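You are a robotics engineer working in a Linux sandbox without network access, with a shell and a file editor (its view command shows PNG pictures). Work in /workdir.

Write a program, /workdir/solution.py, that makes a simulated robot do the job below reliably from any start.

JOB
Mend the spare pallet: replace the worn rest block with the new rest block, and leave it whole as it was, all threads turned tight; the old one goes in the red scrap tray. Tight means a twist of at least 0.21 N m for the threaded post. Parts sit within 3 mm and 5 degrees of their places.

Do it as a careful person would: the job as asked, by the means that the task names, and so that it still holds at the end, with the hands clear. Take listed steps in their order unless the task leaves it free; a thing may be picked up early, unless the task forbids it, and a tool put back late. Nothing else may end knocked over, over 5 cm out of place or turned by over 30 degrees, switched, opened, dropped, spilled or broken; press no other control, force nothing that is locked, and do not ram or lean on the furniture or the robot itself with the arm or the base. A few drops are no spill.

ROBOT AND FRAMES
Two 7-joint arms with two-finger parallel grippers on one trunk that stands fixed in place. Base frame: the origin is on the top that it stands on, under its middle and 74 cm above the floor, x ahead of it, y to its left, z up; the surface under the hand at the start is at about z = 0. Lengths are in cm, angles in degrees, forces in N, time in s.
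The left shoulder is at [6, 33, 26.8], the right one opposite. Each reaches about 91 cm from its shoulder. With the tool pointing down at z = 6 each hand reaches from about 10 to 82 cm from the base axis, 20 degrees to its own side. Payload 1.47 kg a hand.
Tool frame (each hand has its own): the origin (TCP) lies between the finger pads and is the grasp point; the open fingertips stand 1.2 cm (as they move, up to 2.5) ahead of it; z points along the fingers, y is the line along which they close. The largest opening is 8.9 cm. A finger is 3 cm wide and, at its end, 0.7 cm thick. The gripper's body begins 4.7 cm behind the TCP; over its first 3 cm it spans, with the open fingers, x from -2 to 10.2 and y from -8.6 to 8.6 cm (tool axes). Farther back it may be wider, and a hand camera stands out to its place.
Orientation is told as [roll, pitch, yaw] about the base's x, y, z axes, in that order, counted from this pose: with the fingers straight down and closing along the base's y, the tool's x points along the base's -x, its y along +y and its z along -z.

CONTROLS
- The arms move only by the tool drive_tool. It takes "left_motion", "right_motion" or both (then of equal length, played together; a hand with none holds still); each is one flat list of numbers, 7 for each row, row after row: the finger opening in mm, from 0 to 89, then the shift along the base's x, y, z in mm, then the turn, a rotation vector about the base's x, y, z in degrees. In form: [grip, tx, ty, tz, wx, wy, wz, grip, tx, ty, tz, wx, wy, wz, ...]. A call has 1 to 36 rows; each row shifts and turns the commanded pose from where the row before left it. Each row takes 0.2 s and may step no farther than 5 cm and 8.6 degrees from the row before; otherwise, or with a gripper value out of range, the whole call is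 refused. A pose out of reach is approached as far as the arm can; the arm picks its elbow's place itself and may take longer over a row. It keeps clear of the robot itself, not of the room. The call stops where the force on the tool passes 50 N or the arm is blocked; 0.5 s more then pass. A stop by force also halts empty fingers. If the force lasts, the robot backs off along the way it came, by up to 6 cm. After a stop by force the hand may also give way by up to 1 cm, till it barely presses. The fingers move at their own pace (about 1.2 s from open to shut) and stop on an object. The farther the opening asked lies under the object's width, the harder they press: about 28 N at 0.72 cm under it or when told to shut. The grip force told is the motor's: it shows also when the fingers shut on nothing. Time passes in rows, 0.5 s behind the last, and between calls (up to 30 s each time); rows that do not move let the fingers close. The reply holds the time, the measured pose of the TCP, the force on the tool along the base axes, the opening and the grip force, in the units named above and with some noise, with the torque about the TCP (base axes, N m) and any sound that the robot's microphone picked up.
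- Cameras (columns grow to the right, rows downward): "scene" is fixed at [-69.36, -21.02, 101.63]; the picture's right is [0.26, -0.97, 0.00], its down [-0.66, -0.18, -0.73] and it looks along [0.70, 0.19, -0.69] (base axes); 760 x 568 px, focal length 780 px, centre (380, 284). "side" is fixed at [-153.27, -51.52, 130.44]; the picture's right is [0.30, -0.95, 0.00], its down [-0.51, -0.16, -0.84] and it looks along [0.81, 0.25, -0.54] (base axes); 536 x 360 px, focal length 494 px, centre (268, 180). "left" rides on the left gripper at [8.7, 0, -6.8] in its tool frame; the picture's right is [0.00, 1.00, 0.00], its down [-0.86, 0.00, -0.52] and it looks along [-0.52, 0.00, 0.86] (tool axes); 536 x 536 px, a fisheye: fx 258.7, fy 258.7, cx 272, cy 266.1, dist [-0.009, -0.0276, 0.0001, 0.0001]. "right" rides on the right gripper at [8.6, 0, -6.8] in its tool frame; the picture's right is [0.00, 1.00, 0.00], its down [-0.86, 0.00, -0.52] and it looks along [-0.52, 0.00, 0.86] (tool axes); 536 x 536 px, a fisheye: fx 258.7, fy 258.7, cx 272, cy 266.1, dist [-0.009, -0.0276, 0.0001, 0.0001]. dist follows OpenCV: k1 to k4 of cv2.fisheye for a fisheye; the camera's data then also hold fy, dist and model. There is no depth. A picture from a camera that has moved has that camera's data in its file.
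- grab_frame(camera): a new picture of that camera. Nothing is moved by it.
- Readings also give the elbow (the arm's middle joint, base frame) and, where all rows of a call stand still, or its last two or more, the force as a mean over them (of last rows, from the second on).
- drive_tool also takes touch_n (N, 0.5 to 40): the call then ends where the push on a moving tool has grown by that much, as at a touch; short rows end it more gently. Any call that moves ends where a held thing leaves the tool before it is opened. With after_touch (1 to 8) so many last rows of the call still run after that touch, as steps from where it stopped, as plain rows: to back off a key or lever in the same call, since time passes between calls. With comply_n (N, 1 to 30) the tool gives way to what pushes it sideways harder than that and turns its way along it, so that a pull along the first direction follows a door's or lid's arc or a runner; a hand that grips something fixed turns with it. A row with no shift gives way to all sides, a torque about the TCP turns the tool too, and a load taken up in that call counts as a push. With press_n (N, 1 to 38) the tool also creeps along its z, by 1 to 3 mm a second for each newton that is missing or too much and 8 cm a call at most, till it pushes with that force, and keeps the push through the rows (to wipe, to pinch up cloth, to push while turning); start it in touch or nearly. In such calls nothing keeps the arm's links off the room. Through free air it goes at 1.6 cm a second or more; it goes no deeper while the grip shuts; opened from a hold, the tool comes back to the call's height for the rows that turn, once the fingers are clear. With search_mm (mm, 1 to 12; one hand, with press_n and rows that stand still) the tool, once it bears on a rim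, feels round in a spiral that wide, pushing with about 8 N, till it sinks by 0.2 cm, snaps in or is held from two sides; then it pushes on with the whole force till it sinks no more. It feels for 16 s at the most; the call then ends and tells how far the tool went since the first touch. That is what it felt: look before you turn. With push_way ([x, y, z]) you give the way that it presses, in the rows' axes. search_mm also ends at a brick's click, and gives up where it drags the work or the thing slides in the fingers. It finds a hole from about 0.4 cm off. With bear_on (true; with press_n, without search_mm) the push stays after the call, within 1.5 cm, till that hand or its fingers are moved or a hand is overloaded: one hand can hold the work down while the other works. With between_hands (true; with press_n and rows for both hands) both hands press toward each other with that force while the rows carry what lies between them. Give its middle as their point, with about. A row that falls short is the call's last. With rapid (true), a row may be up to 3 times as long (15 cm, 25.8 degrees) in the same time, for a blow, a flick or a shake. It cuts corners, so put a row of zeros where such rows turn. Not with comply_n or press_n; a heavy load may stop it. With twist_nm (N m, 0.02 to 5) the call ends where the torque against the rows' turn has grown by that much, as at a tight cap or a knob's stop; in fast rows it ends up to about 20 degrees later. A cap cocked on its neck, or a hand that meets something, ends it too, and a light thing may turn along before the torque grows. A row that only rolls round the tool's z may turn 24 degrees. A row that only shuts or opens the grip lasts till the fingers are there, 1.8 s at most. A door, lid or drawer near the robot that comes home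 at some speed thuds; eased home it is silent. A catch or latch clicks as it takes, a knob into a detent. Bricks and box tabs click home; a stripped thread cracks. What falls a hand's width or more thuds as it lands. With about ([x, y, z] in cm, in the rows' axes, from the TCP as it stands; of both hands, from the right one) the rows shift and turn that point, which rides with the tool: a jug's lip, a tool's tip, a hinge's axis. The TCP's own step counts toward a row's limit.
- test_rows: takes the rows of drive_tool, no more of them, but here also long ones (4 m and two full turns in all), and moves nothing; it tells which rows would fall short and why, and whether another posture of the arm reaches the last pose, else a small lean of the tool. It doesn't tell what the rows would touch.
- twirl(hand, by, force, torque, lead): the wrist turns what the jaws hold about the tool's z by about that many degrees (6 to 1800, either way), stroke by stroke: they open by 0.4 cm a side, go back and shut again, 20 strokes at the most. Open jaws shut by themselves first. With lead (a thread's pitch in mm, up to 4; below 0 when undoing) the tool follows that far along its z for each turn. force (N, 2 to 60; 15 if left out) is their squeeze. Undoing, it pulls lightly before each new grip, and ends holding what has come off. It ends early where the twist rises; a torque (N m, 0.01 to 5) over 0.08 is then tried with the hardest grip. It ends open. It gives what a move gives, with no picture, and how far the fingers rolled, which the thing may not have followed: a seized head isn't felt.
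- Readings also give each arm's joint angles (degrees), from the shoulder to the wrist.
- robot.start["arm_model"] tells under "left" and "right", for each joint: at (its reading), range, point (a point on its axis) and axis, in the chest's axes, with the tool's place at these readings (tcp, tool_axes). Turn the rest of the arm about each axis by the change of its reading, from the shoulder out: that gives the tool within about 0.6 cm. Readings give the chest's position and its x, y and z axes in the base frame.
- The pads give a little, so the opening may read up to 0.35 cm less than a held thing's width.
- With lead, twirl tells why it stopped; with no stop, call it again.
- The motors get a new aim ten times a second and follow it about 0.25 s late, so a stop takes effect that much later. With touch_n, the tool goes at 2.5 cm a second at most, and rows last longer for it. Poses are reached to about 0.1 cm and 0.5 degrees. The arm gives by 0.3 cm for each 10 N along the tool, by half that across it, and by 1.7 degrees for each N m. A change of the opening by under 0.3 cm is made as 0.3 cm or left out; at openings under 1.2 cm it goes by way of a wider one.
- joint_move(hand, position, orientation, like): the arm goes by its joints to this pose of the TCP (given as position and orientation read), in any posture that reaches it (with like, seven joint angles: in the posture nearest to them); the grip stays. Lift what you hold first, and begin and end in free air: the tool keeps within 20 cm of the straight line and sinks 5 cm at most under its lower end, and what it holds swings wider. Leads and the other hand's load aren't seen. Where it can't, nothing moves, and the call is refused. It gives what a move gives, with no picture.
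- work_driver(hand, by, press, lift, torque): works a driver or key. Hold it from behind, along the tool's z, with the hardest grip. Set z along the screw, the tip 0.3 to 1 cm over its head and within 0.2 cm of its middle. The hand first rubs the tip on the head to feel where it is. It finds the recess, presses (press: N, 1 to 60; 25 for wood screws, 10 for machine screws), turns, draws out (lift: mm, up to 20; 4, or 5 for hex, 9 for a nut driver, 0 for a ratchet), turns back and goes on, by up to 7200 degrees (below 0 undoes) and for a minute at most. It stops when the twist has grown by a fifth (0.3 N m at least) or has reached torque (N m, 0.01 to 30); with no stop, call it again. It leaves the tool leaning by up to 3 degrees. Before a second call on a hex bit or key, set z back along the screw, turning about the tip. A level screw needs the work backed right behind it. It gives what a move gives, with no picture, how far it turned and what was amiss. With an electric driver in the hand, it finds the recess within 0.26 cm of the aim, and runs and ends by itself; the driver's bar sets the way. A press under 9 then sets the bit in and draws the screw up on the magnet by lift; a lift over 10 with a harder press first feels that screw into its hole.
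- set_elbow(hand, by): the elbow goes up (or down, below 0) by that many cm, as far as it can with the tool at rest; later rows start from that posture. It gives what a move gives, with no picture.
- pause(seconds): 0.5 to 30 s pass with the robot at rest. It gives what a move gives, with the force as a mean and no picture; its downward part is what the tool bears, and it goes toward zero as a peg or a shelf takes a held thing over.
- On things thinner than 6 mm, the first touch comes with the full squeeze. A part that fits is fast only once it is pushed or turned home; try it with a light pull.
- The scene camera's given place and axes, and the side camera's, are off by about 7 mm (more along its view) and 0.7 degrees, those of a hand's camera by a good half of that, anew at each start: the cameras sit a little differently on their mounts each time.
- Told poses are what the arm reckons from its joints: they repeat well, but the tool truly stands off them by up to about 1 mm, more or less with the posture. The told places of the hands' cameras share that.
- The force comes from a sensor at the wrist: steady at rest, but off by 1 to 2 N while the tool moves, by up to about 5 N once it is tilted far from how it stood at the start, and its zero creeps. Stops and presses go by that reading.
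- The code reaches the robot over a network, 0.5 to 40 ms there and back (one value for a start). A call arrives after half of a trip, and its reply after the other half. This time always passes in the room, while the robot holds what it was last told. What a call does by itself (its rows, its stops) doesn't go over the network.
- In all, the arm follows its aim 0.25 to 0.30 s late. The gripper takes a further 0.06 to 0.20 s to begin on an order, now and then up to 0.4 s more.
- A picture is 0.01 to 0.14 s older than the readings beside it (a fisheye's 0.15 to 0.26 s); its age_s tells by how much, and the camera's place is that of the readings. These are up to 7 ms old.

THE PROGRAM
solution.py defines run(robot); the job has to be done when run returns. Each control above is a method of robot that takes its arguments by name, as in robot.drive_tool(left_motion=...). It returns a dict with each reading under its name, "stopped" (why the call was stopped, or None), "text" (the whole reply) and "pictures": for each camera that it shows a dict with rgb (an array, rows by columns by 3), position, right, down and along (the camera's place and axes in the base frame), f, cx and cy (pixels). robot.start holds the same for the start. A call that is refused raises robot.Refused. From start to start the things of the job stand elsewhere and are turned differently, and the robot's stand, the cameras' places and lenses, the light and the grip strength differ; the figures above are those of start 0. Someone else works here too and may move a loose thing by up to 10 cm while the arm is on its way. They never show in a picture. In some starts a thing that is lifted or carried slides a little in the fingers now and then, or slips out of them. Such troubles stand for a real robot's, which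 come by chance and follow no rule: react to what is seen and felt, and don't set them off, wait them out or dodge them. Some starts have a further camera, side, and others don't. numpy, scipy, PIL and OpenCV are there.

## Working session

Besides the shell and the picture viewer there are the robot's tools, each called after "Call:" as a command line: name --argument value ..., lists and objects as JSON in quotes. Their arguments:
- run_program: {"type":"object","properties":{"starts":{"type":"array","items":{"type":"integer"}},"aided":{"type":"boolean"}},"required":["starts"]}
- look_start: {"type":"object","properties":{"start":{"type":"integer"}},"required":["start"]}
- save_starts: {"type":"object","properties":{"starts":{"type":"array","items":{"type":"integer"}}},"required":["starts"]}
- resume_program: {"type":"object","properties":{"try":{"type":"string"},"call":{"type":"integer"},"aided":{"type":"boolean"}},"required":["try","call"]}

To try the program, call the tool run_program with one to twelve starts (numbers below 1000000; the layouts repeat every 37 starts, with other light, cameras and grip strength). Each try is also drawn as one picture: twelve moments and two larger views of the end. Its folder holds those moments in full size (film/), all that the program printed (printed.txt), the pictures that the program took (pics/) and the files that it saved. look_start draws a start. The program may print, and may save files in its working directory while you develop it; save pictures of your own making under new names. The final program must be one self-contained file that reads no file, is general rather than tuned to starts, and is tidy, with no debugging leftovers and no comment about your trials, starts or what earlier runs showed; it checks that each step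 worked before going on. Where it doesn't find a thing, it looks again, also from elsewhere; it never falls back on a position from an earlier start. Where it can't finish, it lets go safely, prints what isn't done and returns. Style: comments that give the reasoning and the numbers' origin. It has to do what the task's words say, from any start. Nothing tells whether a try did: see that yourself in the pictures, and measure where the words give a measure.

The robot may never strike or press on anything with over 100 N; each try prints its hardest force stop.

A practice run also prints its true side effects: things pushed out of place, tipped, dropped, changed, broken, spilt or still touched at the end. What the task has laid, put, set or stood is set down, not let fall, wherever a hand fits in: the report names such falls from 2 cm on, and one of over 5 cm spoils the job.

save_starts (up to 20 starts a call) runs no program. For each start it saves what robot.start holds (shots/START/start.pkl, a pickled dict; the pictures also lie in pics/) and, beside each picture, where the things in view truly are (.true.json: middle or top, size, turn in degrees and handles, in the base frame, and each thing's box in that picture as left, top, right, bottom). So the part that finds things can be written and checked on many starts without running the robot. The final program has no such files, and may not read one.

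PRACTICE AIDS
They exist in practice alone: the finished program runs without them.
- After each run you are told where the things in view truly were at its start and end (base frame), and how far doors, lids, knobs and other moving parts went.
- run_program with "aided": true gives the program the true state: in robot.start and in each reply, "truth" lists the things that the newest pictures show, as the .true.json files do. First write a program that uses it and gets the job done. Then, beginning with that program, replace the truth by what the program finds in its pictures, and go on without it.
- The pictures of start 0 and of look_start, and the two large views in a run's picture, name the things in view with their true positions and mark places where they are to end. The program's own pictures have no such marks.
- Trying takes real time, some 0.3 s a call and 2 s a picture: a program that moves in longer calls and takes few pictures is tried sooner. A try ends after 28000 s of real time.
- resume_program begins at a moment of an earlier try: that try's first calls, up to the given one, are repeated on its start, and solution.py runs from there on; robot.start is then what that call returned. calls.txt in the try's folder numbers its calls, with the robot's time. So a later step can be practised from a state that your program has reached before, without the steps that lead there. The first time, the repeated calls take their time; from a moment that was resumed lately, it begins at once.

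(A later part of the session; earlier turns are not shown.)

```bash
    @property
    def middle(self):
        return placed(self.pose, self.shape.middle)

    def boxes(self):
        return [(self.pose @ frame(UP * piece[:, 2].min()), np.ptp(piece, axis=0)) for piece in self.shape.pieces]


class Grip:
    """A way to hold a part: the tool's pose in the part's frame. The fingers close
    along the given bearing and lean about that line."""

    def __init__(self, part, closing, lean):
        self.lean = lean
        self.width = 3.0 if part.shape is POST else np.ptp(part.shape.pieces[-1] @ heading(closing))
        self.opening = self.width + 2.2
        # The pads take a post by its top 4.5 cm (more when it has to be stood up),
        # the block by its body, and the keeper just down to its underside.
        height = {POST: 11.7 - abs(lean) / 25, BLOCK: 5.1 - abs(lean) / 50, KEEPER: 1.9}[part.shape]
        self.tool = frame(UP * height, turn(UP, closing - 90) @ turn(Y, lean) @ DOWN)
        # Back out until the tips are clear of the table.
        tips = box_points((-1.5, 1.5), (-self.width / 2 - 0.7, self.width / 2 + 0.7), [fingertip(self.width)] * 2, 9)
        tool = part.pose @ self.tool
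        short = 0.15 - placed(tool, tips)[:, 2].min()
        self.tool = self.tool @ frame(-UP * max(short, 0) / max(-tool[2, 2], 0.3))


class Job:
    def __init__(self, robot):
        self.robot = robot
        self.arm = self.pallet = None
        self.mount = np.zeros(6)      # the hand camera's error
        self.parts = []
        self.other = 0                # heights of whatever else is on the table
        self.step = "find the pallet"

    # ------------------------------------------------------------ looking

    def look(self):
        """A picture from the hand, which must have come to rest."""
        picture = self.robot.grab_frame(camera=self.arm.side)["pictures"][self.arm.side]
        return View(picture, self.mount, self.arm.pose, self.arm.read("gripper_width"))

    def look_round(self, point, height, twists=(-110, 0, 110)):
        """Views from all sides of a point: the camera circles it as the hand turns."""
        out = (point - self.arm.shoulder) * [1, 1, 0]
        point = self.arm.shoulder + unit(out) * np.clip(norm(out), 22, 62) + UP * height
        views = []
        for twist in sorted(twists, reverse=bool(self.arm.polar(self.arm.aim)[3] > 0)):
            pose = self.arm.upright(point, twist)
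            rise = self.room().rise(placed(pose, hand_points(self.arm.opening)), 3.5) + 2
            if rise < 20:
                self.travel(shifted(pose, UP * max(rise, 0)))
                views.append(self.look())
        return views

    def pallet_boxes(self):
        """Deck, studs, dowels, and the brass bar with its pins."""
        return [(self.pallet @ frame(PALLET_MIDDLE - UP * DECK), (30, 18.5, DECK)),
                (self.pallet, (4.6, 0.6, 1.0)), (self.pallet @ frame([0, 11, 0]), (17.5, 4.6, 3.6))] + [
                    (self.pallet @ frame(X * along), (0.8, 0.8, 3.6)) for along in STUDS]

    def boxes(self, without=None):
        boxes = ROBOT_BOXES + (self.pallet_boxes() if self.pallet is not None else [])
        for part in self.parts:
            if part is not without and part.in_hand is None:
                boxes = boxes + part.boxes()
        return boxes

    def room(self, without=None):
        return Room(self.boxes(without), self.other)

    def survey(self):
        """Find all things, and learn how the hand's camera sits."""
        arms = {side: Arm(self.robot, side) for side in ("left", "right")}
        views = [View(picture, tool=arms[name].pose, opening=arms[name].opening) if name in arms else View(picture)
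                 for name, picture in self.robot.start["pictures"].items()]
        for arm in arms.values():     # up and in, over everything on the table
            way, distance, height, *turns = arm.polar(arm.aim)
            arm.follow(arm.swing(arm.aim, arm.unpolar(way, distance, max(height, 36), *turns), 1), 4)
            if distance > 30:
                arm.follow(arm.swing(arm.aim, arm.unpolar(way, 28, 40, *turns), 8), 4)
        seat = guess_seat(views)
        guesses = [] if seat is None else [seat]
        for guess in guesses + [arm.shoulder + heading(way) * 30 for way in (0, 45, -45) for arm in arms.values()]:
            self.arm = arms["left" if guess[1] > 0 else "right"]
            self.arm.open(8.9)
            views = self.look_round(guess, 29, (-120, -60, 0, 60, 120))
            seat = guess_seat(views)
            pallet = None if seat is None else search_pallet(views, seat)
            if pallet is not None and (pallet[1, 3] > 0) == (guess[1] > 0):
                self.pallet = fit_pallet(pallet, views, self.mount)
            if self.pallet is not None:
                break
            self.travel(self.arm.upright(self.arm.shoulder + [28, 0, 40]))
        else:
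            raise GiveUp("the pallet is nowhere to be seen")

        self.posts = [Part("post", POST, None, along) for along in STUDS]
        self.keeper, self.worn = Part("keeper plate", KEEPER, None), Part("worn block", BLOCK, None)
        self.parts = self.posts + [self.keeper, self.worn]
        for part in self.parts:
            part.pose = self.pallet @ part.home
        self.bare = bare_table(views, self.pallet)
        self.new, self.tray = Part("new block", BLOCK, None), Part("scrap tray", TRAY, None)
        for part in (self.tray, self.new):
            self.step = "find the " + part.name
            self.discover(part, views)
            self.parts.append(part)
        # What else covers the table (stand, leaflet) is not known by its shape. It
        # is taken to be as high as the stand's pegs, and from 3 cm inward to rise
        # like a leaning board. Known things cast such a cover 5 cm round them.
        known = ndimage.distance_transform_edt(Room(self.boxes()).heights == 0) * Room.STEP
        inward = ndimage.distance_transform_edt(~self.bare & (known > 5)) * Room.STEP
        near = norm(Room.GRID - self.pallet[:3, 3]) < 36      # beyond it the views are too flat
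        self.other = np.maximum(3.0 * ~self.bare * (known > 1.5), np.minimum(3 * inward - 6, 24) * near)

    def discover(self, part, views):
        """Search the whole table for a part, from more places if need be."""
        seat = self.pallet[:3, 3]
        for way in (None, 60, -60, 0, 110, -110):
            centre = seat if way is None else self.arm.shoulder + heading(way) * 36
            part.pose = search(part.shape, views if way is None else self.look_round(centre, 32),
                               centre, 45, self.boxes())
            if part.pose is not None:
                return self.straighten(part)
        raise GiveUp(f"the {part.name} is nowhere to be seen")

    def straighten(self, part):
        """Make use of how a part must lie: level ones rest on table, tray or deck."""
        if part.shape in (POST, KEEPER) and tilt(part.pose) > 90:     # both ends look alike
            part.pose = spun(part.pose, turn(part.pose[:3, 1], 180), part.middle)
        if tilt(part.pose) < 4:
            foot = part.pose[:3, 3].copy()
            rests = np.array([0, DECK])
            if np.abs(rests - foot[2]).min() < 0.5:
                foot[2] = rests[np.argmin(np.abs(rests - foot[2]))]
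            part.pose = level(foot, bearing(part.pose[:3, 0]))

    def recover(self, part):
        """Find a part that is not where it was."""
        taken = [box for other in self.parts if other is not part and other.shape is part.shape
                 for box in other.boxes()] + ROBOT_BOXES
        if part.shape is KEEPER:      # the bar is brass too, but nothing else is as high as its top
            taken.append((self.pallet @ frame([0, 11, -DECK]), (17.5, 4.6, DECK + 1.2)))
        for height, reach in ((24, 20), (34, 45)):
            views = self.look_round(part.middle, height)
            self.check_pallet(views)
            pose = search(part.shape, views, part.middle, reach, taken)
            if pose is not None:
                part.pose, part.lost = pose, False
                self.straighten(part)
                if part.shape is POST and tilt(part.pose) > 30:
                    self.find_bore(part)
                return
        raise Trouble("it is nowhere to be seen")

    def find_bore(self, post):
        """Turn a lying post's frame so that its underside is the end with the dark bore."""
        ends = [post.pose, spun(post.pose, turn(post.pose[:3, 1], 180), post.middle)]
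        angles = np.radians(np.arange(0, 360, 30))
        ring = np.c_[np.cos(angles), np.sin(angles), 0 * angles]
        darkest = []
        for end in ends:
            outward = unit(-end[:3, 2] * [1, 1, 0])
            poses = [self.arm.upright(end[:3, 3] * [1, 1, 0] + outward * 10 - heading(way) * 8.7 + UP * 10)
                     for way in bearing(outward) + np.arange(-90, 91, 30)]
            poses = [frame(pose[:3, 3], turn(UP, bearing(outward) + way + 180) @ DOWN)
                     for pose, way in zip(poses, np.arange(-90, 91, 30))]
            room = self.room()
            poses = [shifted(pose, UP * max(room.rise(placed(pose, hand_points(self.arm.opening)), 2) + 1.5, 0))
                     for pose in poses if abs(self.arm.polar(pose)[3]) <= MAX_TWIST]
            poses.sort(key=lambda pose: pose[2, 3] + 0.5 * gap(pose, end))
            pose = next((pose for pose in poses if pose[2, 3] < 26 and self.arm.reaches([pose])), None)
            if pose is None:
                darkest.append(0.85)
                continue
            self.travel(pose)
            view = self.look()
            end = fit(POST, end, [view], FLAT)
            blue = view.tone[..., 2]
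            middle = sample(blue, view.project(placed(end, 0.2 * ring))).mean()
            darkest.append(middle / np.median(sample(blue, view.project(placed(end, 0.95 * ring)))))
            if darkest[-1] < 0.7:
                break
        post.pose = ends[int(np.argmin(darkest))]

    def check_pallet(self, views):
        """Follow the pallet, and what is on it, if it has been pushed or moved."""
        pallet = fit_pallet(self.pallet, views)
        if pallet is None:
            pallet = search_pallet(views, self.pallet[:3, 3], bearing(self.pallet[:3, 0]))
            pallet = None if pallet is None else fit_pallet(pallet, views)
        # Smaller differences are within what a single view can tell.
        if pallet is not None and (gap(pallet, self.pallet) > 0.25 or norm(turn_between(pallet, self.pallet)) > 1.2):
            for part in self.parts:
                if part.in_hand is None and self.on_pallet(part):
                    part.pose = pallet @ inverse(self.pallet) @ part.pose
            self.pallet = pallet

    def confirm(self, part, view, window=1.0):
        """Check that a part lies about where it is thought to, and correct that."""
        pose = fit(part.shape, part.pose, [view], FLAT, window)
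        if match(part.shape, pose, [view]) < 0.5:
            part.lost = True
            raise Trouble("it is not where it was")
        moved, part.pose = gap(pose, part.pose), pose
        return moved

    def on_pallet(self, part):
        """Whether a part is at its place, or for a post at least on its stud."""
        offset = placed(inverse(self.pallet @ part.home), part.pose[:3, 3])
        return (norm(offset[:2]) < 0.5 and tilt(part.pose) < 6
                and -0.5 < offset[2] < (1.0 if part.shape is POST else 0.4))

    def in_tray(self, part):
        corners = placed(inverse(self.tray.pose) @ part.pose, part.shape.vertices)
        return (np.abs(corners[:, :2]) < TRAY.size[:2] / 2).all() and corners[:, 2].min() < 1.2

    # ------------------------------------------------------------ planning

    def spots(self, part):
        """Poses on bare table to put a part aside in, each with its cost."""
        taken = Room(self.boxes(part)).heights > 0
        free = ndimage.distance_transform_edt(self.bare & ~taken) * Room.STEP
        points = square(self.pallet[:3, 3], 34, 1.0, [0]).reshape(-1, 3)
        reach = norm(points - self.arm.shoulder)
        cost = 0.3 * norm(points - part.middle * [1, 1, 0]) + 2 * np.maximum(24 - reach, 0) + np.maximum(reach - 55, 0)
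        # A standing post is taller than the hand's camera passes when it works
        # low, and that sweeps 10.4 cm round the TCP.
        posts = [(post.middle, 14 if part.shape is not POST else 9) for post in self.posts
                 if post is not part and not self.on_pallet(post)]
        if part.shape is POST:
            posts += [(self.pallet[:3, 3], 15), (self.new.middle, 15), (self.tray.middle, 15), (self.reserved, 14)]
        for point, distance in posts:
            cost += 2 * np.maximum(distance - norm((points - point)[:, :2]), 0)
        yaws = [0] if part.shape is POST else np.arange(0, 180, 15)
        half = part.shape.size / 2
        spine = np.linspace(half[1] - half[0], half[0] - half[1], 5)[:, None]
        slack = np.array([Room.at(free, points[:, None] + spine * heading(yaw)).min(1) for yaw in yaws]) - half[1]
        cost = cost + 1.2 * np.maximum(6 - slack, 0) + 20 * np.maximum(2 - slack, 0)
        found = []
        for _ in range(5):
            way, index = np.unravel_index(np.argmin(cost), cost.shape)
            found.append((level(points[index], yaws[way]), cost[way, index]))
            cost[:, norm(points - points[index]) < 4] = np.inf
        return found

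    def choose(self, part, goals):
        """The easiest grip and goal that have room and are in reach.

        Goals are (pose, cost); all of a part's like turns are tried too."""
        lying = tilt(part.pose) > 40
        round_ways = range(0, 360, 30)
        if part.shape is POST:
            across = np.cross(UP, part.pose[:3, 2]) @ part.pose[:3, :3]
            closings = [bearing(across), bearing(-across)] if lying else round_ways
        else:
            closings = (90, 270, 0, 180) if part.shape is BLOCK else (90, 270)
        leans = (45, -45, 60, -60, 75, -75, 90, -90) if lying else (0, 12, -12, 24, -24)
        if part.shape is POST and self.on_pallet(part):
            closings, leans = (90,), (0,)
        room = self.room(part)

        def awkward(tool, opening):
            _, distance, _, twist, *lean = self.arm.polar(tool)
            wrist = norm((tool[:3, 3] - 25 * tool[:3, 2] - self.arm.shoulder)[:2])
            return (room.tightness(placed(tool, hand_points(opening))) + 2 * (twist / 90) ** 2
                    + 100 * (abs(twist) > MAX_TWIST + 25) + 0.2 * max(abs(twist) - MAX_TWIST, 0)
                    + 0.1 * norm(np.array(lean)) + 0.8 * max(19 - wrist, 0))

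        options = []
        for grip in (Grip(part, closing, lean) for closing in closings for lean in leans):
            start = part.pose @ grip.tool
            if part.shape is POST and self.on_pallet(part):
                start = self.arm.upright(start[:3, 3])
            cost = awkward(start, grip.opening) + (3 if grip.width > 4 and part.shape is BLOCK else 0)
            if cost > 100:
                continue
            for goal, extra in goals:
                for spin in round_ways if part.shape is POST or lying else (0, 180):
                    end = goal @ level([0, 0, 0], spin) @ grip.tool
                    swing = abs(self.arm.polar(end)[3] - self.arm.polar(start)[3])
                    options.append((cost + extra + awkward(end, grip.width + 1.2) + swing / 60, grip, start, end))
        options.sort(key=lambda option: option[0])
        failed = []
        for cost, grip, start, end in options:
            if len(failed) > 40:
                break
            if any(pose is start or np.allclose(pose, end) for pose in failed):
                continue
            if self.arm.reaches([start, end]):
                return grip, end @ inverse(grip.tool)
            failed.append(end if self.arm.reaches([start]) else start)
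        raise Trouble("the hand cannot get at it")

    # ------------------------------------------------------------ handling

    def travel(self, goal, part=None):
        """Go to a pose over whatever is in the way. A load goes low and slowly, so
        that it stays on its feet if it slips; the empty hand goes high."""
        points = hand_points(self.arm.opening)
        if part:
            points = np.vstack([points, placed(part.in_hand, shape_points(part.shape))])
        poses = self.arm.swing(self.arm.aim, goal, 60)
        room = self.room()
        rises = np.array([room.rise(placed(pose, points), 2) + (1.0 if part else 2.5) for pose in poses])
        rises = np.clip(ndimage.maximum_filter1d(rises, 5), 0, 25)
        # No dips between two humps.
        heights = np.array([pose[2, 3] for pose in poses]) + rises
        heights = np.minimum(np.maximum.accumulate(heights), np.maximum.accumulate(heights[::-1])[::-1])
        if not part and gap(self.arm.aim, goal) > 8:
            heights = np.maximum(heights, 18)
        self.arm.follow([shifted(pose, UP * (height - pose[2, 3])) for pose, height in zip(poses, heights)] + [goal],
                        1.6 if part else 4)

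    def approach(self, part, grip, twist=None):
        """Bring the open fingers round a part, checking it from afar and close up."""
        def tool():
            pose = part.pose @ grip.tool
            return pose if twist is None else self.arm.upright(pose[:3, 3], twist)

        def hover():
            return tool() @ frame(-UP * (7 if part.shape is POST else 9))

        self.arm.open(grip.opening)
        self.travel(hover())
        view = self.look()
        if self.on_pallet(part):
            self.check_pallet([view])
        if self.on_pallet(part) and part.shape is BLOCK:
            part.pose = self.pallet @ part.home   # the keeper's bed shows it better than its scuffed top
        else:
            self.confirm(part, view)
        self.arm.line(hover() @ frame(UP * 2))
        if self.arm.line(tool(), step=0.5, rest=2, touch_n=5):
            part.lost = True
            raise Trouble("something is in the fingers' way")
        if self.confirm(part, self.look(), 0.6) > 0.5:
            self.arm.line(hover())
            raise Trouble("it has moved")

    def take(self, part, grip):
        """Pick a part up and lift it off whatever it sat on."""
        seated = self.on_pallet(part)
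        if seated and part.shape is POST:
            self.unscrew(part, grip)
        else:
            self.approach(part, grip)
            self.arm.grip(grip.width)
        part.in_hand = inverse(self.arm.pose) @ part.pose
        part.in_hand[1, 3] = grip.tool[1, 3] * 0 + placed(inverse(grip.tool), [0, 0, 0])[1]   # the fingers centre it
        # The pallet weighs about 28 N and is loose: a part that sticks must not lift it.
        rise = DECK + RIM[part.shape] + 0.6 - part.pose[2, 3] if seated else 1.5
        if self.arm.line(shifted(self.arm.aim, UP * rise), step=0.5, touch_n=12):
            raise Trouble("it is stuck")

    def sight_load(self, part):
        """See how the part sits in the fingers now: it may have slid."""
        view = self.look()
        pose = fit(part.shape, self.arm.pose @ part.in_hand, [view], LOOSE, 0.8)
        if match(part.shape, pose, [view]) > 0.5:
            part.in_hand = inverse(self.arm.pose) @ pose
        return view

    def release(self, part):
        """Open the fingers, draw back, and see that the part stays."""
        part.pose, part.in_hand = self.arm.pose @ part.in_hand, None
        self.straighten(part)
        self.arm.open(self.arm.load + 1.4)
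        self.arm.line(self.arm.aim @ frame(-UP * 9), step=1.5, rest=2)
        self.confirm(part, self.look())

    def set_down(self, part, goal):
        """Carry the part to the goal and lower it until it stands."""
        self.travel(shifted(goal, UP * 1.5) @ inverse(part.in_hand), part)
        self.lower(part, goal)

    def lower(self, part, goal):
        self.arm.line(shifted(goal, UP * 1.5) @ inverse(part.in_hand), step=1.2)
        if not self.arm.line(shifted(self.arm.aim, -UP * 3), step=0.3, touch_n=3):
            raise Trouble("it does not touch down")
        self.release(part)

    def fit_on(self, part, goal):
        """Carry the part over its place on the pallet and lower it home."""
        like = inverse(self.pallet @ part.home) @ goal        # which of its like turns
        bottom = DECK + HOME[part.shape] + (THREAD if part.shape is POST else 0)

        def tool(height):
            pose = self.pallet @ part.home @ level([0, 0, 0], bearing(like[:3, 0]))
            return shifted(pose, UP * (height - pose[2, 3])) @ inverse(part.in_hand)

        def proud():
            return (self.arm.pose @ part.in_hand)[2, 3] - bottom

        rim = DECK + RIM[part.shape]
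        self.travel(tool(max(rim + 1.5, 7.5)), part)
        for attempt in range(4):
            self.check_pallet([self.sight_load(part)])
            self.arm.settle(tool(rim + 0.5), part.in_hand[:3, 3])
            self.arm.line(shifted(self.arm.aim, -UP * (proud() + 0.6)), step=0.3, touch_n=5)
            # The fits leave under 0.1 cm of play. A part that stops on a rim is felt
            # in; one that is home must not be, as the spiral would drag the pallet.
            for _ in range(2):
                if proud() > 0.4:
                    self.arm.rest(press_n=8, search_mm=4, push_way=[0, 0, -1])
            if proud() < 0.4:
                return
            self.arm.line(shifted(self.arm.aim, UP * (max(rim + 1.5, 7.5) - bottom - proud())), step=0.6, rest=2)
        raise Trouble("it does not go home")

    def let_go(self):
        """After a trouble: set down what is still held, and get the hand clear."""
        for part in self.parts:
            if part.in_hand is None:
                continue
            pose = self.arm.pose @ part.in_hand
            try:
                if self.arm.holds() and not (self.on_pallet(part) and gap(pose, part.pose) < 0.5
                                             and pose[2, 3] < part.pose[2, 3] + 0.9):
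                    self.arm.line(shifted(self.arm.aim, UP * 2), touch_n=12)
                    spot = self.spots(part)[0][0]
                    self.set_down(part, level(spot[:3, 3], bearing(pose[:3, 0])))
                    return
            except Trouble:
                pass
            if part.in_hand is not None:
                part.pose, part.in_hand = self.arm.pose @ part.in_hand, None
            part.lost = True
        self.arm.open(self.arm.read("gripper_width") + 3)
        self.arm.line(self.arm.aim @ frame(-UP * 6), step=1.0, touch_n=15)

    # ------------------------------------------------------------ threads

    def centre_on(self, post, twist):
        """Put the open hand exactly on the axis of a post that is on its stud."""
        point = placed(self.pallet @ post.home, UP * 11.7)
        point[2] = post.pose[2, 3] + 11.7
        self.arm.settle(self.arm.upright(point, twist), np.zeros(3))

    def regrip(self, twist):
        """Open, turn the wrist back to the twist, and grip the post again.
        Returns the sensor's zeros for lift and torque."""
        self.arm.open(4.2)
        self.arm.play(self.arm.roll(twist - self.arm.polar(self.arm.aim)[3]) + [])
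        self.arm.rest()
        zeros = self.arm.lift(), self.arm.read("wrist_torque")[2]
        self.arm.grip(3.0)
        return zeros

    def unscrew(self, post, grip):
        """Turn a post out, and end holding it."""
        self.approach(post, grip, -STROKE / 2)
        post.pose = fit(POST, post.pose, [self.look()], STANDING, 0.6)
        self.centre_on(post, -STROKE / 2)
        # A post that has only been put on its stud jams when it is turned out
        # at once; it comes free after a part turn inward.
        jammed = post.pose[2, 3] > DECK + HOME[POST] + THREAD - 0.15
        for _ in range(12):
            if jammed:
                self.regrip(0)
                self.arm.play(self.arm.roll(-120, -PITCH / 3), twist_nm=0.2)
            lift, torque = self.regrip(-STROKE / 2)
            # The arm gives by 0.3 cm for 10 N: these rises pull with 4 N while it
            # turns and with 10 N at the end, unless the post has come off.
            self.arm.aim, start = shifted(self.arm.aim, UP * 0.12), self.arm.aim
            stroke = self.arm.roll(STROKE, PITCH * STROKE / 360)
            self.arm.aim = start
            self.arm.play([shifted(start, UP * 0.12)] + stroke + [shifted(stroke[-1], UP * 0.18)] * 4)
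            if self.arm.lift() - lift > -4.5:
                post.pose = shifted(post.pose, UP * (self.arm.pose[2, 3] - 11.7 - post.pose[2, 3]))
                return
            jammed = abs(self.arm.read("wrist_torque")[2] - torque) > 0.18
            self.arm.line(shifted(self.arm.aim, -UP * (0.3 + jammed * PITCH * STROKE / 360)))
        raise Trouble("it does not come off")

    def screw_in(self, post):
        """Turn a post that is on its stud down, and tight."""
        home = DECK + HOME[POST]
        self.centre_on(post, STROKE / 2)
        for _ in range(9):
            self.regrip(STROKE / 2)
            # Running in takes under 0.05 N m.
            if self.arm.play(self.arm.roll(-STROKE, -PITCH * STROKE / 360), twist_nm=0.1):
                break
        # Seated, the torque grows by about 0.02 N m a degree. Half as much again
        # as asked allows for the sensor's noise; the fingers slip before it can harm.
        _, zero = self.regrip(45)
        torques = [0, 0]
        while len(torques) < 32 and min(torques[-2:]) < 1.5 * TIGHT:
            self.arm.play(self.arm.roll(-3) * 3)
            torques.append(self.arm.read("wrist_torque")[2] - zero)
        self.arm.open(5.2)
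        self.arm.rest(2)
        post.pose = fit(POST, shifted(post.pose, UP * (home - post.pose[2, 3])), [self.look()], STANDING, 0.7)
        self.arm.line(shifted(self.arm.aim, UP * 8))
        if post.pose[2, 3] > home + 0.2:
            raise Trouble("it is not down on the keeper")
        if np.median(torques[-3:]) < 1.2 * TIGHT:
            raise Trouble("it is not tight")

    # ------------------------------------------------------------ steps

    def attempt(self, step, action, part):
        """Do a step; after a trouble let go, look afresh and try again."""
        self.step = step
        for _ in range(7):
            try:
                if part.lost:
                    self.recover(part)
                return action(part)
            except Trouble as trouble:
                reason = f"{step}: {trouble}"
                print("Trouble to " + reason)
                self.let_go()
        raise GiveUp(reason)

    def stand_up(self, part):
        while tilt(part.pose) > 40:
            self.put_aside(part)

    def put_aside(self, part):
        grip, goal = self.choose(part, self.spots(part))
        self.take(part, grip)
        self.set_down(part, goal)

    def take_off(self, part):
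        self.put_aside(part)

    def scrap(self, part):
        if self.in_tray(part):
            return
        self.stand_up(part)
        floor = self.tray.pose @ frame(UP * 0.4)
        grip, goal = self.choose(part, [(floor @ level([0, 0, 0], yaw), 0) for yaw in range(0, 180, 30)])
        self.take(part, grip)
        self.travel(shifted(goal, UP * 7) @ inverse(part.in_hand), part)
        before = self.tray.pose
        self.confirm(self.tray, self.look(), 1.5)
        self.lower(part, shifted(goal, (self.tray.pose - before)[:3, 3]))
        if not self.in_tray(part):
            raise Trouble("it is not in the tray")

    def put_on(self, part):
        if not self.on_pallet(part):
            self.stand_up(part)
            grip, goal = self.choose(part, [(self.pallet @ part.home, 0)])
            self.take(part, grip)
            self.fit_on(part, goal)
            self.release(part)
        if not self.on_pallet(part):
            raise Trouble("it is not at its place")

    def screw_on(self, post):
        self.put_on(post)
        self.approach(post, Grip(post, 90, 0), STROKE / 2)
        self.screw_in(post)

    def mend(self):
        self.survey()
        self.reserved = self.spots(self.keeper)[0][0][:3, 3]
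        for number, post in enumerate(self.posts, 1):
            self.attempt(f"take post {number} off", self.take_off, post)
        self.attempt("take the keeper plate off", self.take_off, self.keeper)
        self.attempt("put the worn block in the tray", self.scrap, self.worn)
        self.attempt("put the new block on", self.put_on, self.new)
        self.attempt("put the keeper plate back", self.put_on, self.keeper)
        for number, post in enumerate(self.posts, 1):
            self.attempt(f"screw post {number} on tight", self.screw_on, post)
        self.travel(self.arm.upright(self.pallet[:3, 3] + UP * 30))


def run(robot):
    job = Job(robot)
    try:
        job.mend()
        print("The pallet is mended.")
    except (GiveUp, Trouble) as error:
        print(f"Not done: {job.step}, and all after it ({error}).")
E
cat > src/z_dev.py <<'E'


# ---- practice logging
import pickle, time, traceback
_log = open("log.txt", "w")
np.set_printoptions(suppress=True, linewidth=250, precision=2)
def LOG(*a): print(*a, file=_log, flush=True)
class _Proxy:
    def __init__(s, r): s.r = r; s.start = r.start; s.Refused = r.Refused; s.n = 0; s.job = None; s.truth = []
    def __getattr__(s, name):
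        def call(**k):
            r = getattr(s.r, name)(**k); s.n += 1
            if r.get('truth'): s.truth = r['truth']
            if name == 'drive_tool':
                h = 'left' if 'left_motion' in k else 'right'
                LOG(f"  #{s.n} t{r['t']} n{len(k[h+'_motion'])//7}", *[f"{a}={b}" for a, b in k.items() if 'motion' not in a], r[h+'_position'], r[h+'_orientation'], 'F', r.get(h+'_mean force', r[h+'_force']), 'T', r[h+'_wrist_torque'][2], 'w', r[h+'_gripper_width'], r[h+'_gripper_force'], 'q', [round(q) for q in r[h+'_joint angles']], ('STOP ' + r['stopped'][11:90]) if r['stopped'] else '', *[l for l in r['text'].split('\n') if l.startswith(('heard', 'the '))])
            elif name == 'grab_frame':
                LOG(f"  #{s.n} picture")
                p = dict(r['pictures'][k['camera']]); p['rgb'] = cv2.imencode('.png', p['rgb'])[1]
                pickle.dump(dict(p=p, tool=s.job.arm.pose, w=s.job.arm.read('gripper_width'), mount=s.job.mount.copy(), truth=r.get('truth'), pallet=s.job.pallet, parts=[(q.name, q.pose, q.in_hand) for q in s.job.parts]), open(f'p{s.n:03d}.pkl', 'wb'))
            else: LOG(f"  #{s.n} {name}", r['text'][:230])
            return r
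        return call
def _fmt(v):
    if isinstance(v, Part): return f"<{v.name} {_fmt(v.pose)}{' LOST' if v.lost else ''}{' hand ' + _fmt(v.in_hand) if v.in_hand is not None else ''}>"
    if isinstance(v, Grip): return f"<grip w{v.width:.1f} lean{v.lean} {v.tool[:3,3]}>"
    if isinstance(v, np.ndarray) and v.shape == (4, 4): return f"{v[:3,3]}y{bearing(v[:3,0]):.1f}t{tilt(v):.1f}"
    if isinstance(v, (list, tuple)): return '(' + ' '.join(_fmt(x) for x in v[:5]) + ')'
    if isinstance(v, View): return 'view'
    if isinstance(v, (float, np.floating)): return f'{v:.2f}'
    return '' if callable(v) or isinstance(v, Shape) else str(v)
def _wrap(owner, name, before=True):
    f = getattr(owner, name) if owner else globals()[name]
    def g(*a, **k):
        args = a[1:] if owner else a
        if before: LOG('>', name, *map(_fmt, args))
        t = time.process_time()
        try: r = f(*a, **k)
        except (Trouble, GiveUp) as e: LOG('!!', name, e); raise
        LOG('<', name, *[_fmt(x) for x in args if isinstance(x, Part)], '=', _fmt(r), ('pallet ' + _fmt(a[0].pallet)) if name in ('check_pallet', 'survey') else '', f'cpu{time.process_time()-t:.1f}' if time.process_time() - t > 1 else '')
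        return r
    if owner: setattr(owner, name, g)
    else: globals()[name] = g
for _n in 'attempt survey recover find_bore take fit_on set_down release let_go unscrew screw_in'.split(): _wrap(Job, _n)
for _n in 'choose confirm sight_load check_pallet discover'.split(): _wrap(Job, _n, False)
for _n in ('search', 'fit_pallet'): _wrap(None, _n, False)
_init = Job.__init__
def _init2(self, robot): _init(self, robot); robot.job = self
Job.__init__ = _init2
_run = run
def run(robot):
    p = _Proxy(robot)
    try: _run(p)
    except Exception: LOG(traceback.format_exc()); raise
    finally:
        j = p.job
        if getattr(j, 'bare', None) is not None: pickle.dump(dict(bare=j.bare, other=j.other, mount=j.mount), open('room.pkl', 'wb'))
E
cat > mk.sh <<'E'
#!/bin/bash
cd /workdir; cat src/[a-e]_*.py > vis.py; cp vis.py solution.py
[ "$1" = final ] || cat src/z_dev.py $1 >> solution.py
python3 -m pyflakes vis.py 2>/dev/null; python3 -c "import vis"
E
chmod +x mk.sh; sed -i 's/^POST = Shape.*/POST = Shape("blue", np.vstack([slab(3.0, 3.0, 1.5, (0.1, 13.55), 10), slab(2.7, 2.7, 1.35, (0, 13.7), 10)]))/' src/a_head.py; ./mk.sh
cat > t7.py <<'E'
from dv import *
m=np.zeros(6);vs=[ld(f'runs/006_start2/c{k}.pkl') for k in range(5)];P=search_pallet(vs,np.array([27,22.5,0]));P=fit_pallet(P,vs,m);print(m,P[:3,3],[fit(POST,P@frame([x,0,2.2]),vs,[0,1,2])[:3,3] for x in STUDS])
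ims=[]
for n in ('h','g'):
    v=ld(f'runs/016_start2/{n}.pkl',m);t=[t for t in v.all if t['name']=='threaded post' and t['centre'][1]>45][0];print(t['centre'],v.tool[:3,3])
    T=frame(np.array(t['centre'])-UP*6.85+[.2,-.1,.3])
    for fr in (STANDING,LOOSE):
        F=fit(POST,T,[v],fr);print(n,placed(F,POST.middle),tilt(F),match(POST,F,[v]),placed(inverse(v.tool),[F[:3,3],placed(F,UP*13.7)]).ravel())
    ims.append(draw(v,[(POST,F)],3)[600:1300,600:1050])
for n,sh,T in (('k0',KEEPER,level([27,22.5,3.6],-135)),('k2',KEEPER,level([27,22.5,3.6],-135)),('k4',KEEPER,level([27,22.5,10.9],-135)),('k5',KEEPER,level([45,25,13.9],-135)),('w0',BLOCK,level([27,22.5,2.4],-135)),('w1',BLOCK,level([27,22.5,2.4],-135)),('w3',BLOCK,level([26.9,22.5,10.9],-135))):
    v=ld(f'runs/010_start2/{n}.pkl',m)
    for fr in (FLAT,LOOSE):
        F=fit(sh,T,[v],fr);print(n,F[:3,3],round(bearing(F[:,0]),1),round(tilt(F),1),round(match(sh,F,[v]),2),placed(inverse(v.tool),F[:3,3]),end=' | ')
    Q=fit_pallet(P,[v]);print(len(holes_near(P,v)),None if Q is None else Q[:3,3]-P[:3,3])
    if n in('k2','k4','w1','w3'): ims.append(draw(v,[(sh,F)],2)[200:900,320:770])
mont(ims,6,'v/a.png',0.6)
M=pickle.load(open('M.pkl','rb'))
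for d,(m,P) in M.items():
    print(d[9:],end=' ')
    for k in range(3):
        try: v=ld(f'{d}/h{k}.pkl',m)
        except FileNotFoundError: continue
        t=v.truth['new rest block']
        if abs(v.tool[2,3]-t['centre'][2])>3: continue
        T=v.tool@frame([0,0,5.2],DOWN);F=fit(BLOCK,T,[v],LOOSE);print(placed(F,BLOCK.middle)-t['centre'],placed(inverse(v.tool),F[:3,3]),round(tilt(F),1),round(float(match(BLOCK,F,[v])),2),end=' | ')
    print()
E
python3 t7.py
```

```text
[-0.11 -0.08 -0.2  -0.17  0.16  0.17] [26.84 22.42  2.4 ] [array([31.07, 26.67,  4.61]), array([22.57, 18.19,  4.6 ])]
[27.0, 52.1, 10.8] [26.99 52.02 15.65]
h [26.9  52.   10.76] 0.0 0.9408458 [-0.02  0.04 11.74 -0.1  -0.04 -1.96]
h [26.71 51.92 10.61] 1.148168635707708 0.97698087 [-0.1   0.04 11.89 -0.44 -0.06 -1.81]
[27.1, 52.1, 6.9] [26.9  51.97 11.72]
g [26.94 52.04  6.9 ] 1.4787793334710982e-06 0.94321984 [ 0.13  0.02 11.67  0.05 -0.05 -2.03]
g [26.81 51.98  6.8 ] 0.526834389340533 0.98767525 [ 0.05  0.01 11.77 -0.15 -0.05 -1.93]
k0 [26.79 22.42  3.6 ] -135.0 0.0 0.85 [-0.14 -0.12  9.27] | k0 [26.78 22.4   3.58] -135.0 0.2 0.84 [-0.17 -0.12  9.29] | 3 [-0.03  0.01  0.  ]
k2 [26.83 22.4   3.6 ] -134.8 0.0 0.57 [-0.14 -0.03  2.05] | k2 [26.83 22.41  3.63] -134.7 3.0 0.55 [-0.13 -0.04  2.02] | 1 None
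k4 [26.77 22.43 10.9 ] -135.0 0.0 0.93 [-0.11 -0.11  2.03] | k4 [26.75 22.41 10.85] -135.1 0.6 0.9 [-0.15 -0.11  2.08] | 3 [-0.01 -0.    0.  ]
k5 [44.88 24.96 13.9 ] -135.0 0.0 0.95 [-0.11 -0.08  2.09] | k5 [44.88 24.96 13.9 ] -135.1 0.6 0.95 [-0.11 -0.08  2.09] | 1 None
w0 [26.81 22.47  2.4 ] -135.0 0.0 0.75 [-0.   -0.08 11.6 ] | w0 [26.84 22.53  2.47] -135.2 1.5 0.72 [ 0.05 -0.11 11.53] | 3 [-0.05  0.03  0.  ]
w1 [26.86 22.45  2.4 ] -135.0 0.0 0.92 [ 0.04 -0.02  5.13] | w1 [26.87 22.46  2.52] -135.1 1.2 0.92 [ 0.06 -0.02  5.01] | 1 None
w3 [26.78 22.46 10.9 ] -134.9 0.0 0.83 [ 0.01 -0.08  5.12] | w3 [26.76 22.48 10.96] -135.3 1.6 0.83 [ 0.01 -0.11  5.06] | 3 [ 0.   -0.01  0.  ]
start10 [0.13 0.1  0.14] [0.16 0.01 5.2 ] 2.0 0.69 | [0.11 0.2  0.16] [ 0.15 -0.02  5.03] 2.2 0.68 | [0.1  0.2  0.12] [ 0.11 -0.01  5.04] 1.6 0.69 | 
start13 [ 0.09 -0.02 -0.03] [0.17 0.05 5.27] 1.6 0.96 | [ 0.19 -0.09  0.06] [0.12 0.05 5.45] 2.3 0.94 | 
start14 
start15 [-2.5  -1.58  2.04] [3.44 0.56 3.11] 10.0 0.13 | [ 0.14 -1.09  0.26] [ 1.66 -0.48  4.71] 17.2 0.1 | [-1.12 -0.55  1.22] [2.04 0.47 3.84] 15.4 0.13 | 
start16 [ 0.04 -0.15  0.1 ] [-0.04  0.03  5.23] 1.6 0.85 | [ 0.02 -0.06  0.1 ] [0.07 0.02 5.1 ] 1.4 0.85 | 
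start20 [0.11 0.04 0.19] [0.08 0.1  5.14] 2.5 0.77 | [0.11 0.03 0.18] [0.05 0.11 5.04] 2.6 0.76 | [0.13 0.11 0.24] [0.06 0.09 5.57] 4.1 0.79 | 
start3 [-0.28 -0.58  0.15] [0.44 0.04 5.12] 5.1 0.77 | [-0.07 -0.38  0.2 ] [0.25 0.07 5.04] 4.4 0.77 | 
start34 [0.36 0.11 0.09] [ 0.16 -0.01  5.03] 2.2 0.71 | [0.3  0.09 0.06] [0.19 0.01 5.04] 1.2 0.7 | 
start36 [0.03 0.16 0.12] [-0.2   0.07  5.56] 1.0 0.95 | [ 0.31 -0.27  0.11] [-0.03  0.13  4.95] 9.2 0.61 | [-0.    0.15  0.13] [-0.15  0.07  5.46] 1.1 0.99 | 
start5 
start7 [0.07 0.03 0.07] [ 0.09 -0.08  5.16] 0.9 0.81 | [ 0.13 -0.02  0.14] [ 0.14 -0.04  5.03] 0.7 0.8 | [ 0.1  -0.1   0.14] [ 0.12 -0.06  5.1 ] 1.5 0.8 | 
start8 [-0.12  0.05  0.12] [-0.05  0.02  5.2 ] 1.0 0.88 | [-0.09  0.02  0.11] [-0.06  0.04  5.06] 0.7 0.89 | [-0.12 -0.03  0.09] [0.04 0.04 5.13] 0.9 0.9 | 
```

View /workdir/v/a.png

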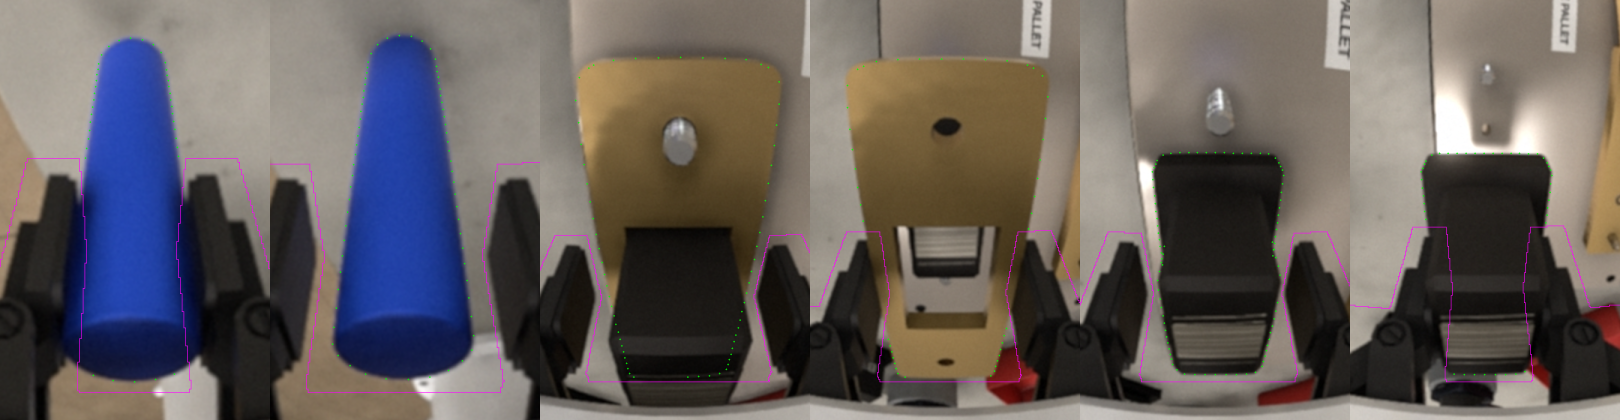

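```bash
cd /workdir && cat mk.sh && wc -l src/*.py && cat src/a_head.py
```

```text
#!/bin/bash
cd /workdir; cat src/[a-e]_*.py > vis.py; cp vis.py solution.py
[ "$1" = final ] || cat src/z_dev.py $1 >> solution.py
python3 -m pyflakes vis.py 2>/dev/null; python3 -c "import vis"
  151 src/a_head.py
  335 src/b_vis.py
   82 src/c_room.py
  145 src/d_arm.py
  601 src/e_job.py
   57 src/z_dev.py
 1371 total
"""Mend the spare pallet: swap its worn rest block for the new one.

The leaflet gives the build: the block sits on two dowels, the keeper plate goes
over the block and two studs, and two posts screw onto the studs. So the arm on
the pallet's side takes off posts and keeper, stands them on bare table, sets the
worn block down in the tray, and builds the pallet up again round the new block.

Everything is found in the pictures, anew before each grip and each fit. Lengths
are in cm, angles in degrees, forces in N; poses are 4 x 4 matrices in the base
frame. The sizes of the parts are measured ones.
"""
import itertools

import cv2
import numpy as np
from scipy import ndimage
from scipy.optimize import least_squares
from scipy.spatial.transform import Rotation

X, Y, UP = np.eye(3)


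class Trouble(Exception):
    """A step did not work; it may be tried again after a fresh look."""


class GiveUp(Exception):
    """The job cannot be finished."""


# ---------------------------------------------------------------- geometry

def turn(axis, degrees):
    return Rotation.from_rotvec(np.asarray(axis) * degrees, degrees=True).as_matrix()


def frame(position=(0, 0, 0), axes=None):
    pose = np.eye(4)
    pose[:3, 3] = position
    if axes is not None:
        pose[:3, :3] = axes
    return pose


def level(position, yaw):
    return frame(position, turn(UP, yaw))


def nudge(six):
    """The pose for a shift and a rotation vector."""
    return frame(six[:3], turn(six[3:], 1))


def shifted(pose, by):
    return frame(by) @ pose


def spun(pose, rotation, about=None):
    """The pose turned about a point, by default its own origin."""
    about = pose[:3, 3] if about is None else about
    return frame(about, rotation) @ frame(-about) @ pose


def placed(pose, points):
    return np.asarray(points) @ pose[:3, :3].T + pose[:3, 3]


def inverse(pose):
    return frame(-pose[:3, 3] @ pose[:3, :3], pose[:3, :3].T)


def turn_between(first, second):
    return Rotation.from_matrix(second[:3, :3] @ first[:3, :3].T).as_rotvec(degrees=True)


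def norm(vectors):
    return np.linalg.norm(vectors, axis=-1)


def unit(vectors):
    return vectors / (norm(vectors)[..., None] + 1e-12)


def wrap(degrees):
    return (degrees + 180) % 360 - 180


def bearing(vector):
    return np.degrees(np.arctan2(vector[1], vector[0]))


def heading(degrees):
    return turn(UP, degrees)[:, 0]


def tilt(pose):
    return np.degrees(np.arccos(np.clip(pose[2, 2], -1, 1)))


def gap(first, second):
    """The level distance between two poses."""
    return norm(first[:2, 3] - second[:2, 3])


def lattice(xs, ys, zs):
    return np.stack(np.meshgrid(xs, ys, zs, indexing="ij"), -1)


def square(centre, reach, step, heights):
    offsets = np.arange(-reach, reach + step / 2, step)
    return lattice(centre[0] + offsets, centre[1] + offsets, heights)


def slab(length, width, corner, heights, facets=1):
    """Vertices of an upright prism whose corners are cut off in so many facets."""
    angles = np.radians(np.linspace(0, 90, facets + 1))
    quarter = [length / 2 - corner, width / 2 - corner] + corner * np.c_[np.cos(angles), np.sin(angles)]
    return np.array([(x * sx, y * sy, z) for x, y in quarter
                     for sx in (1, -1) for sy in (1, -1) for z in heights])


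# ---------------------------------------------------------------- the things

class Shape:
    """A thing as convex pieces of one colour. Its origin is the middle of its
    underside, its x runs along its length; all are alike after half a turn."""

    def __init__(self, colour, *pieces):
        self.colour, self.pieces = colour, pieces
        self.vertices = np.vstack(pieces)
        self.size = np.ptp(self.vertices, axis=0)
        self.middle = UP * self.size[2] / 2
        self.core = np.vstack([
            piece.mean(0) + lattice(*[(-0.3, 0, 0.3)] * 3).reshape(-1, 3) * np.ptp(piece, axis=0)
            for piece in pieces])


POST = Shape("blue", np.vstack([slab(3.0, 3.0, 1.5, (0.1, 13.55), 10), slab(2.7, 2.7, 1.35, (0, 13.7), 10)]))
KEEPER = Shape("brass", slab(16.0, 5.4, 0.7, (0, 1.0), 3))
BLOCK = Shape("black", slab(7.2, 5.2, 0.35, (0, 1.2)),
              np.vstack([slab(5.4, 3.4, 0.35, (1.2, 6.25)), slab(4.7, 2.7, 0, (6.6,))]))
TRAY = Shape("red", slab(15.0, 13.0, 1.0, (0, 5.0), 3))

# The pallet's frame is the block's seat on the deck, with x through both studs
# and y toward the brass bar. The four black holes in the deck's corners show
# where it is even when it is stripped.
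DECK = 2.4
PALLET_MIDDLE = np.array([0, 5.25, 0])
HOLES = PALLET_MIDDLE + np.array([(x, y, 0) for x in (-13.2, 13.2) for y in (-7.45, 7.45)])
HOLE_RADIUS = 0.5
STUDS = (-6.0, 6.0)
```

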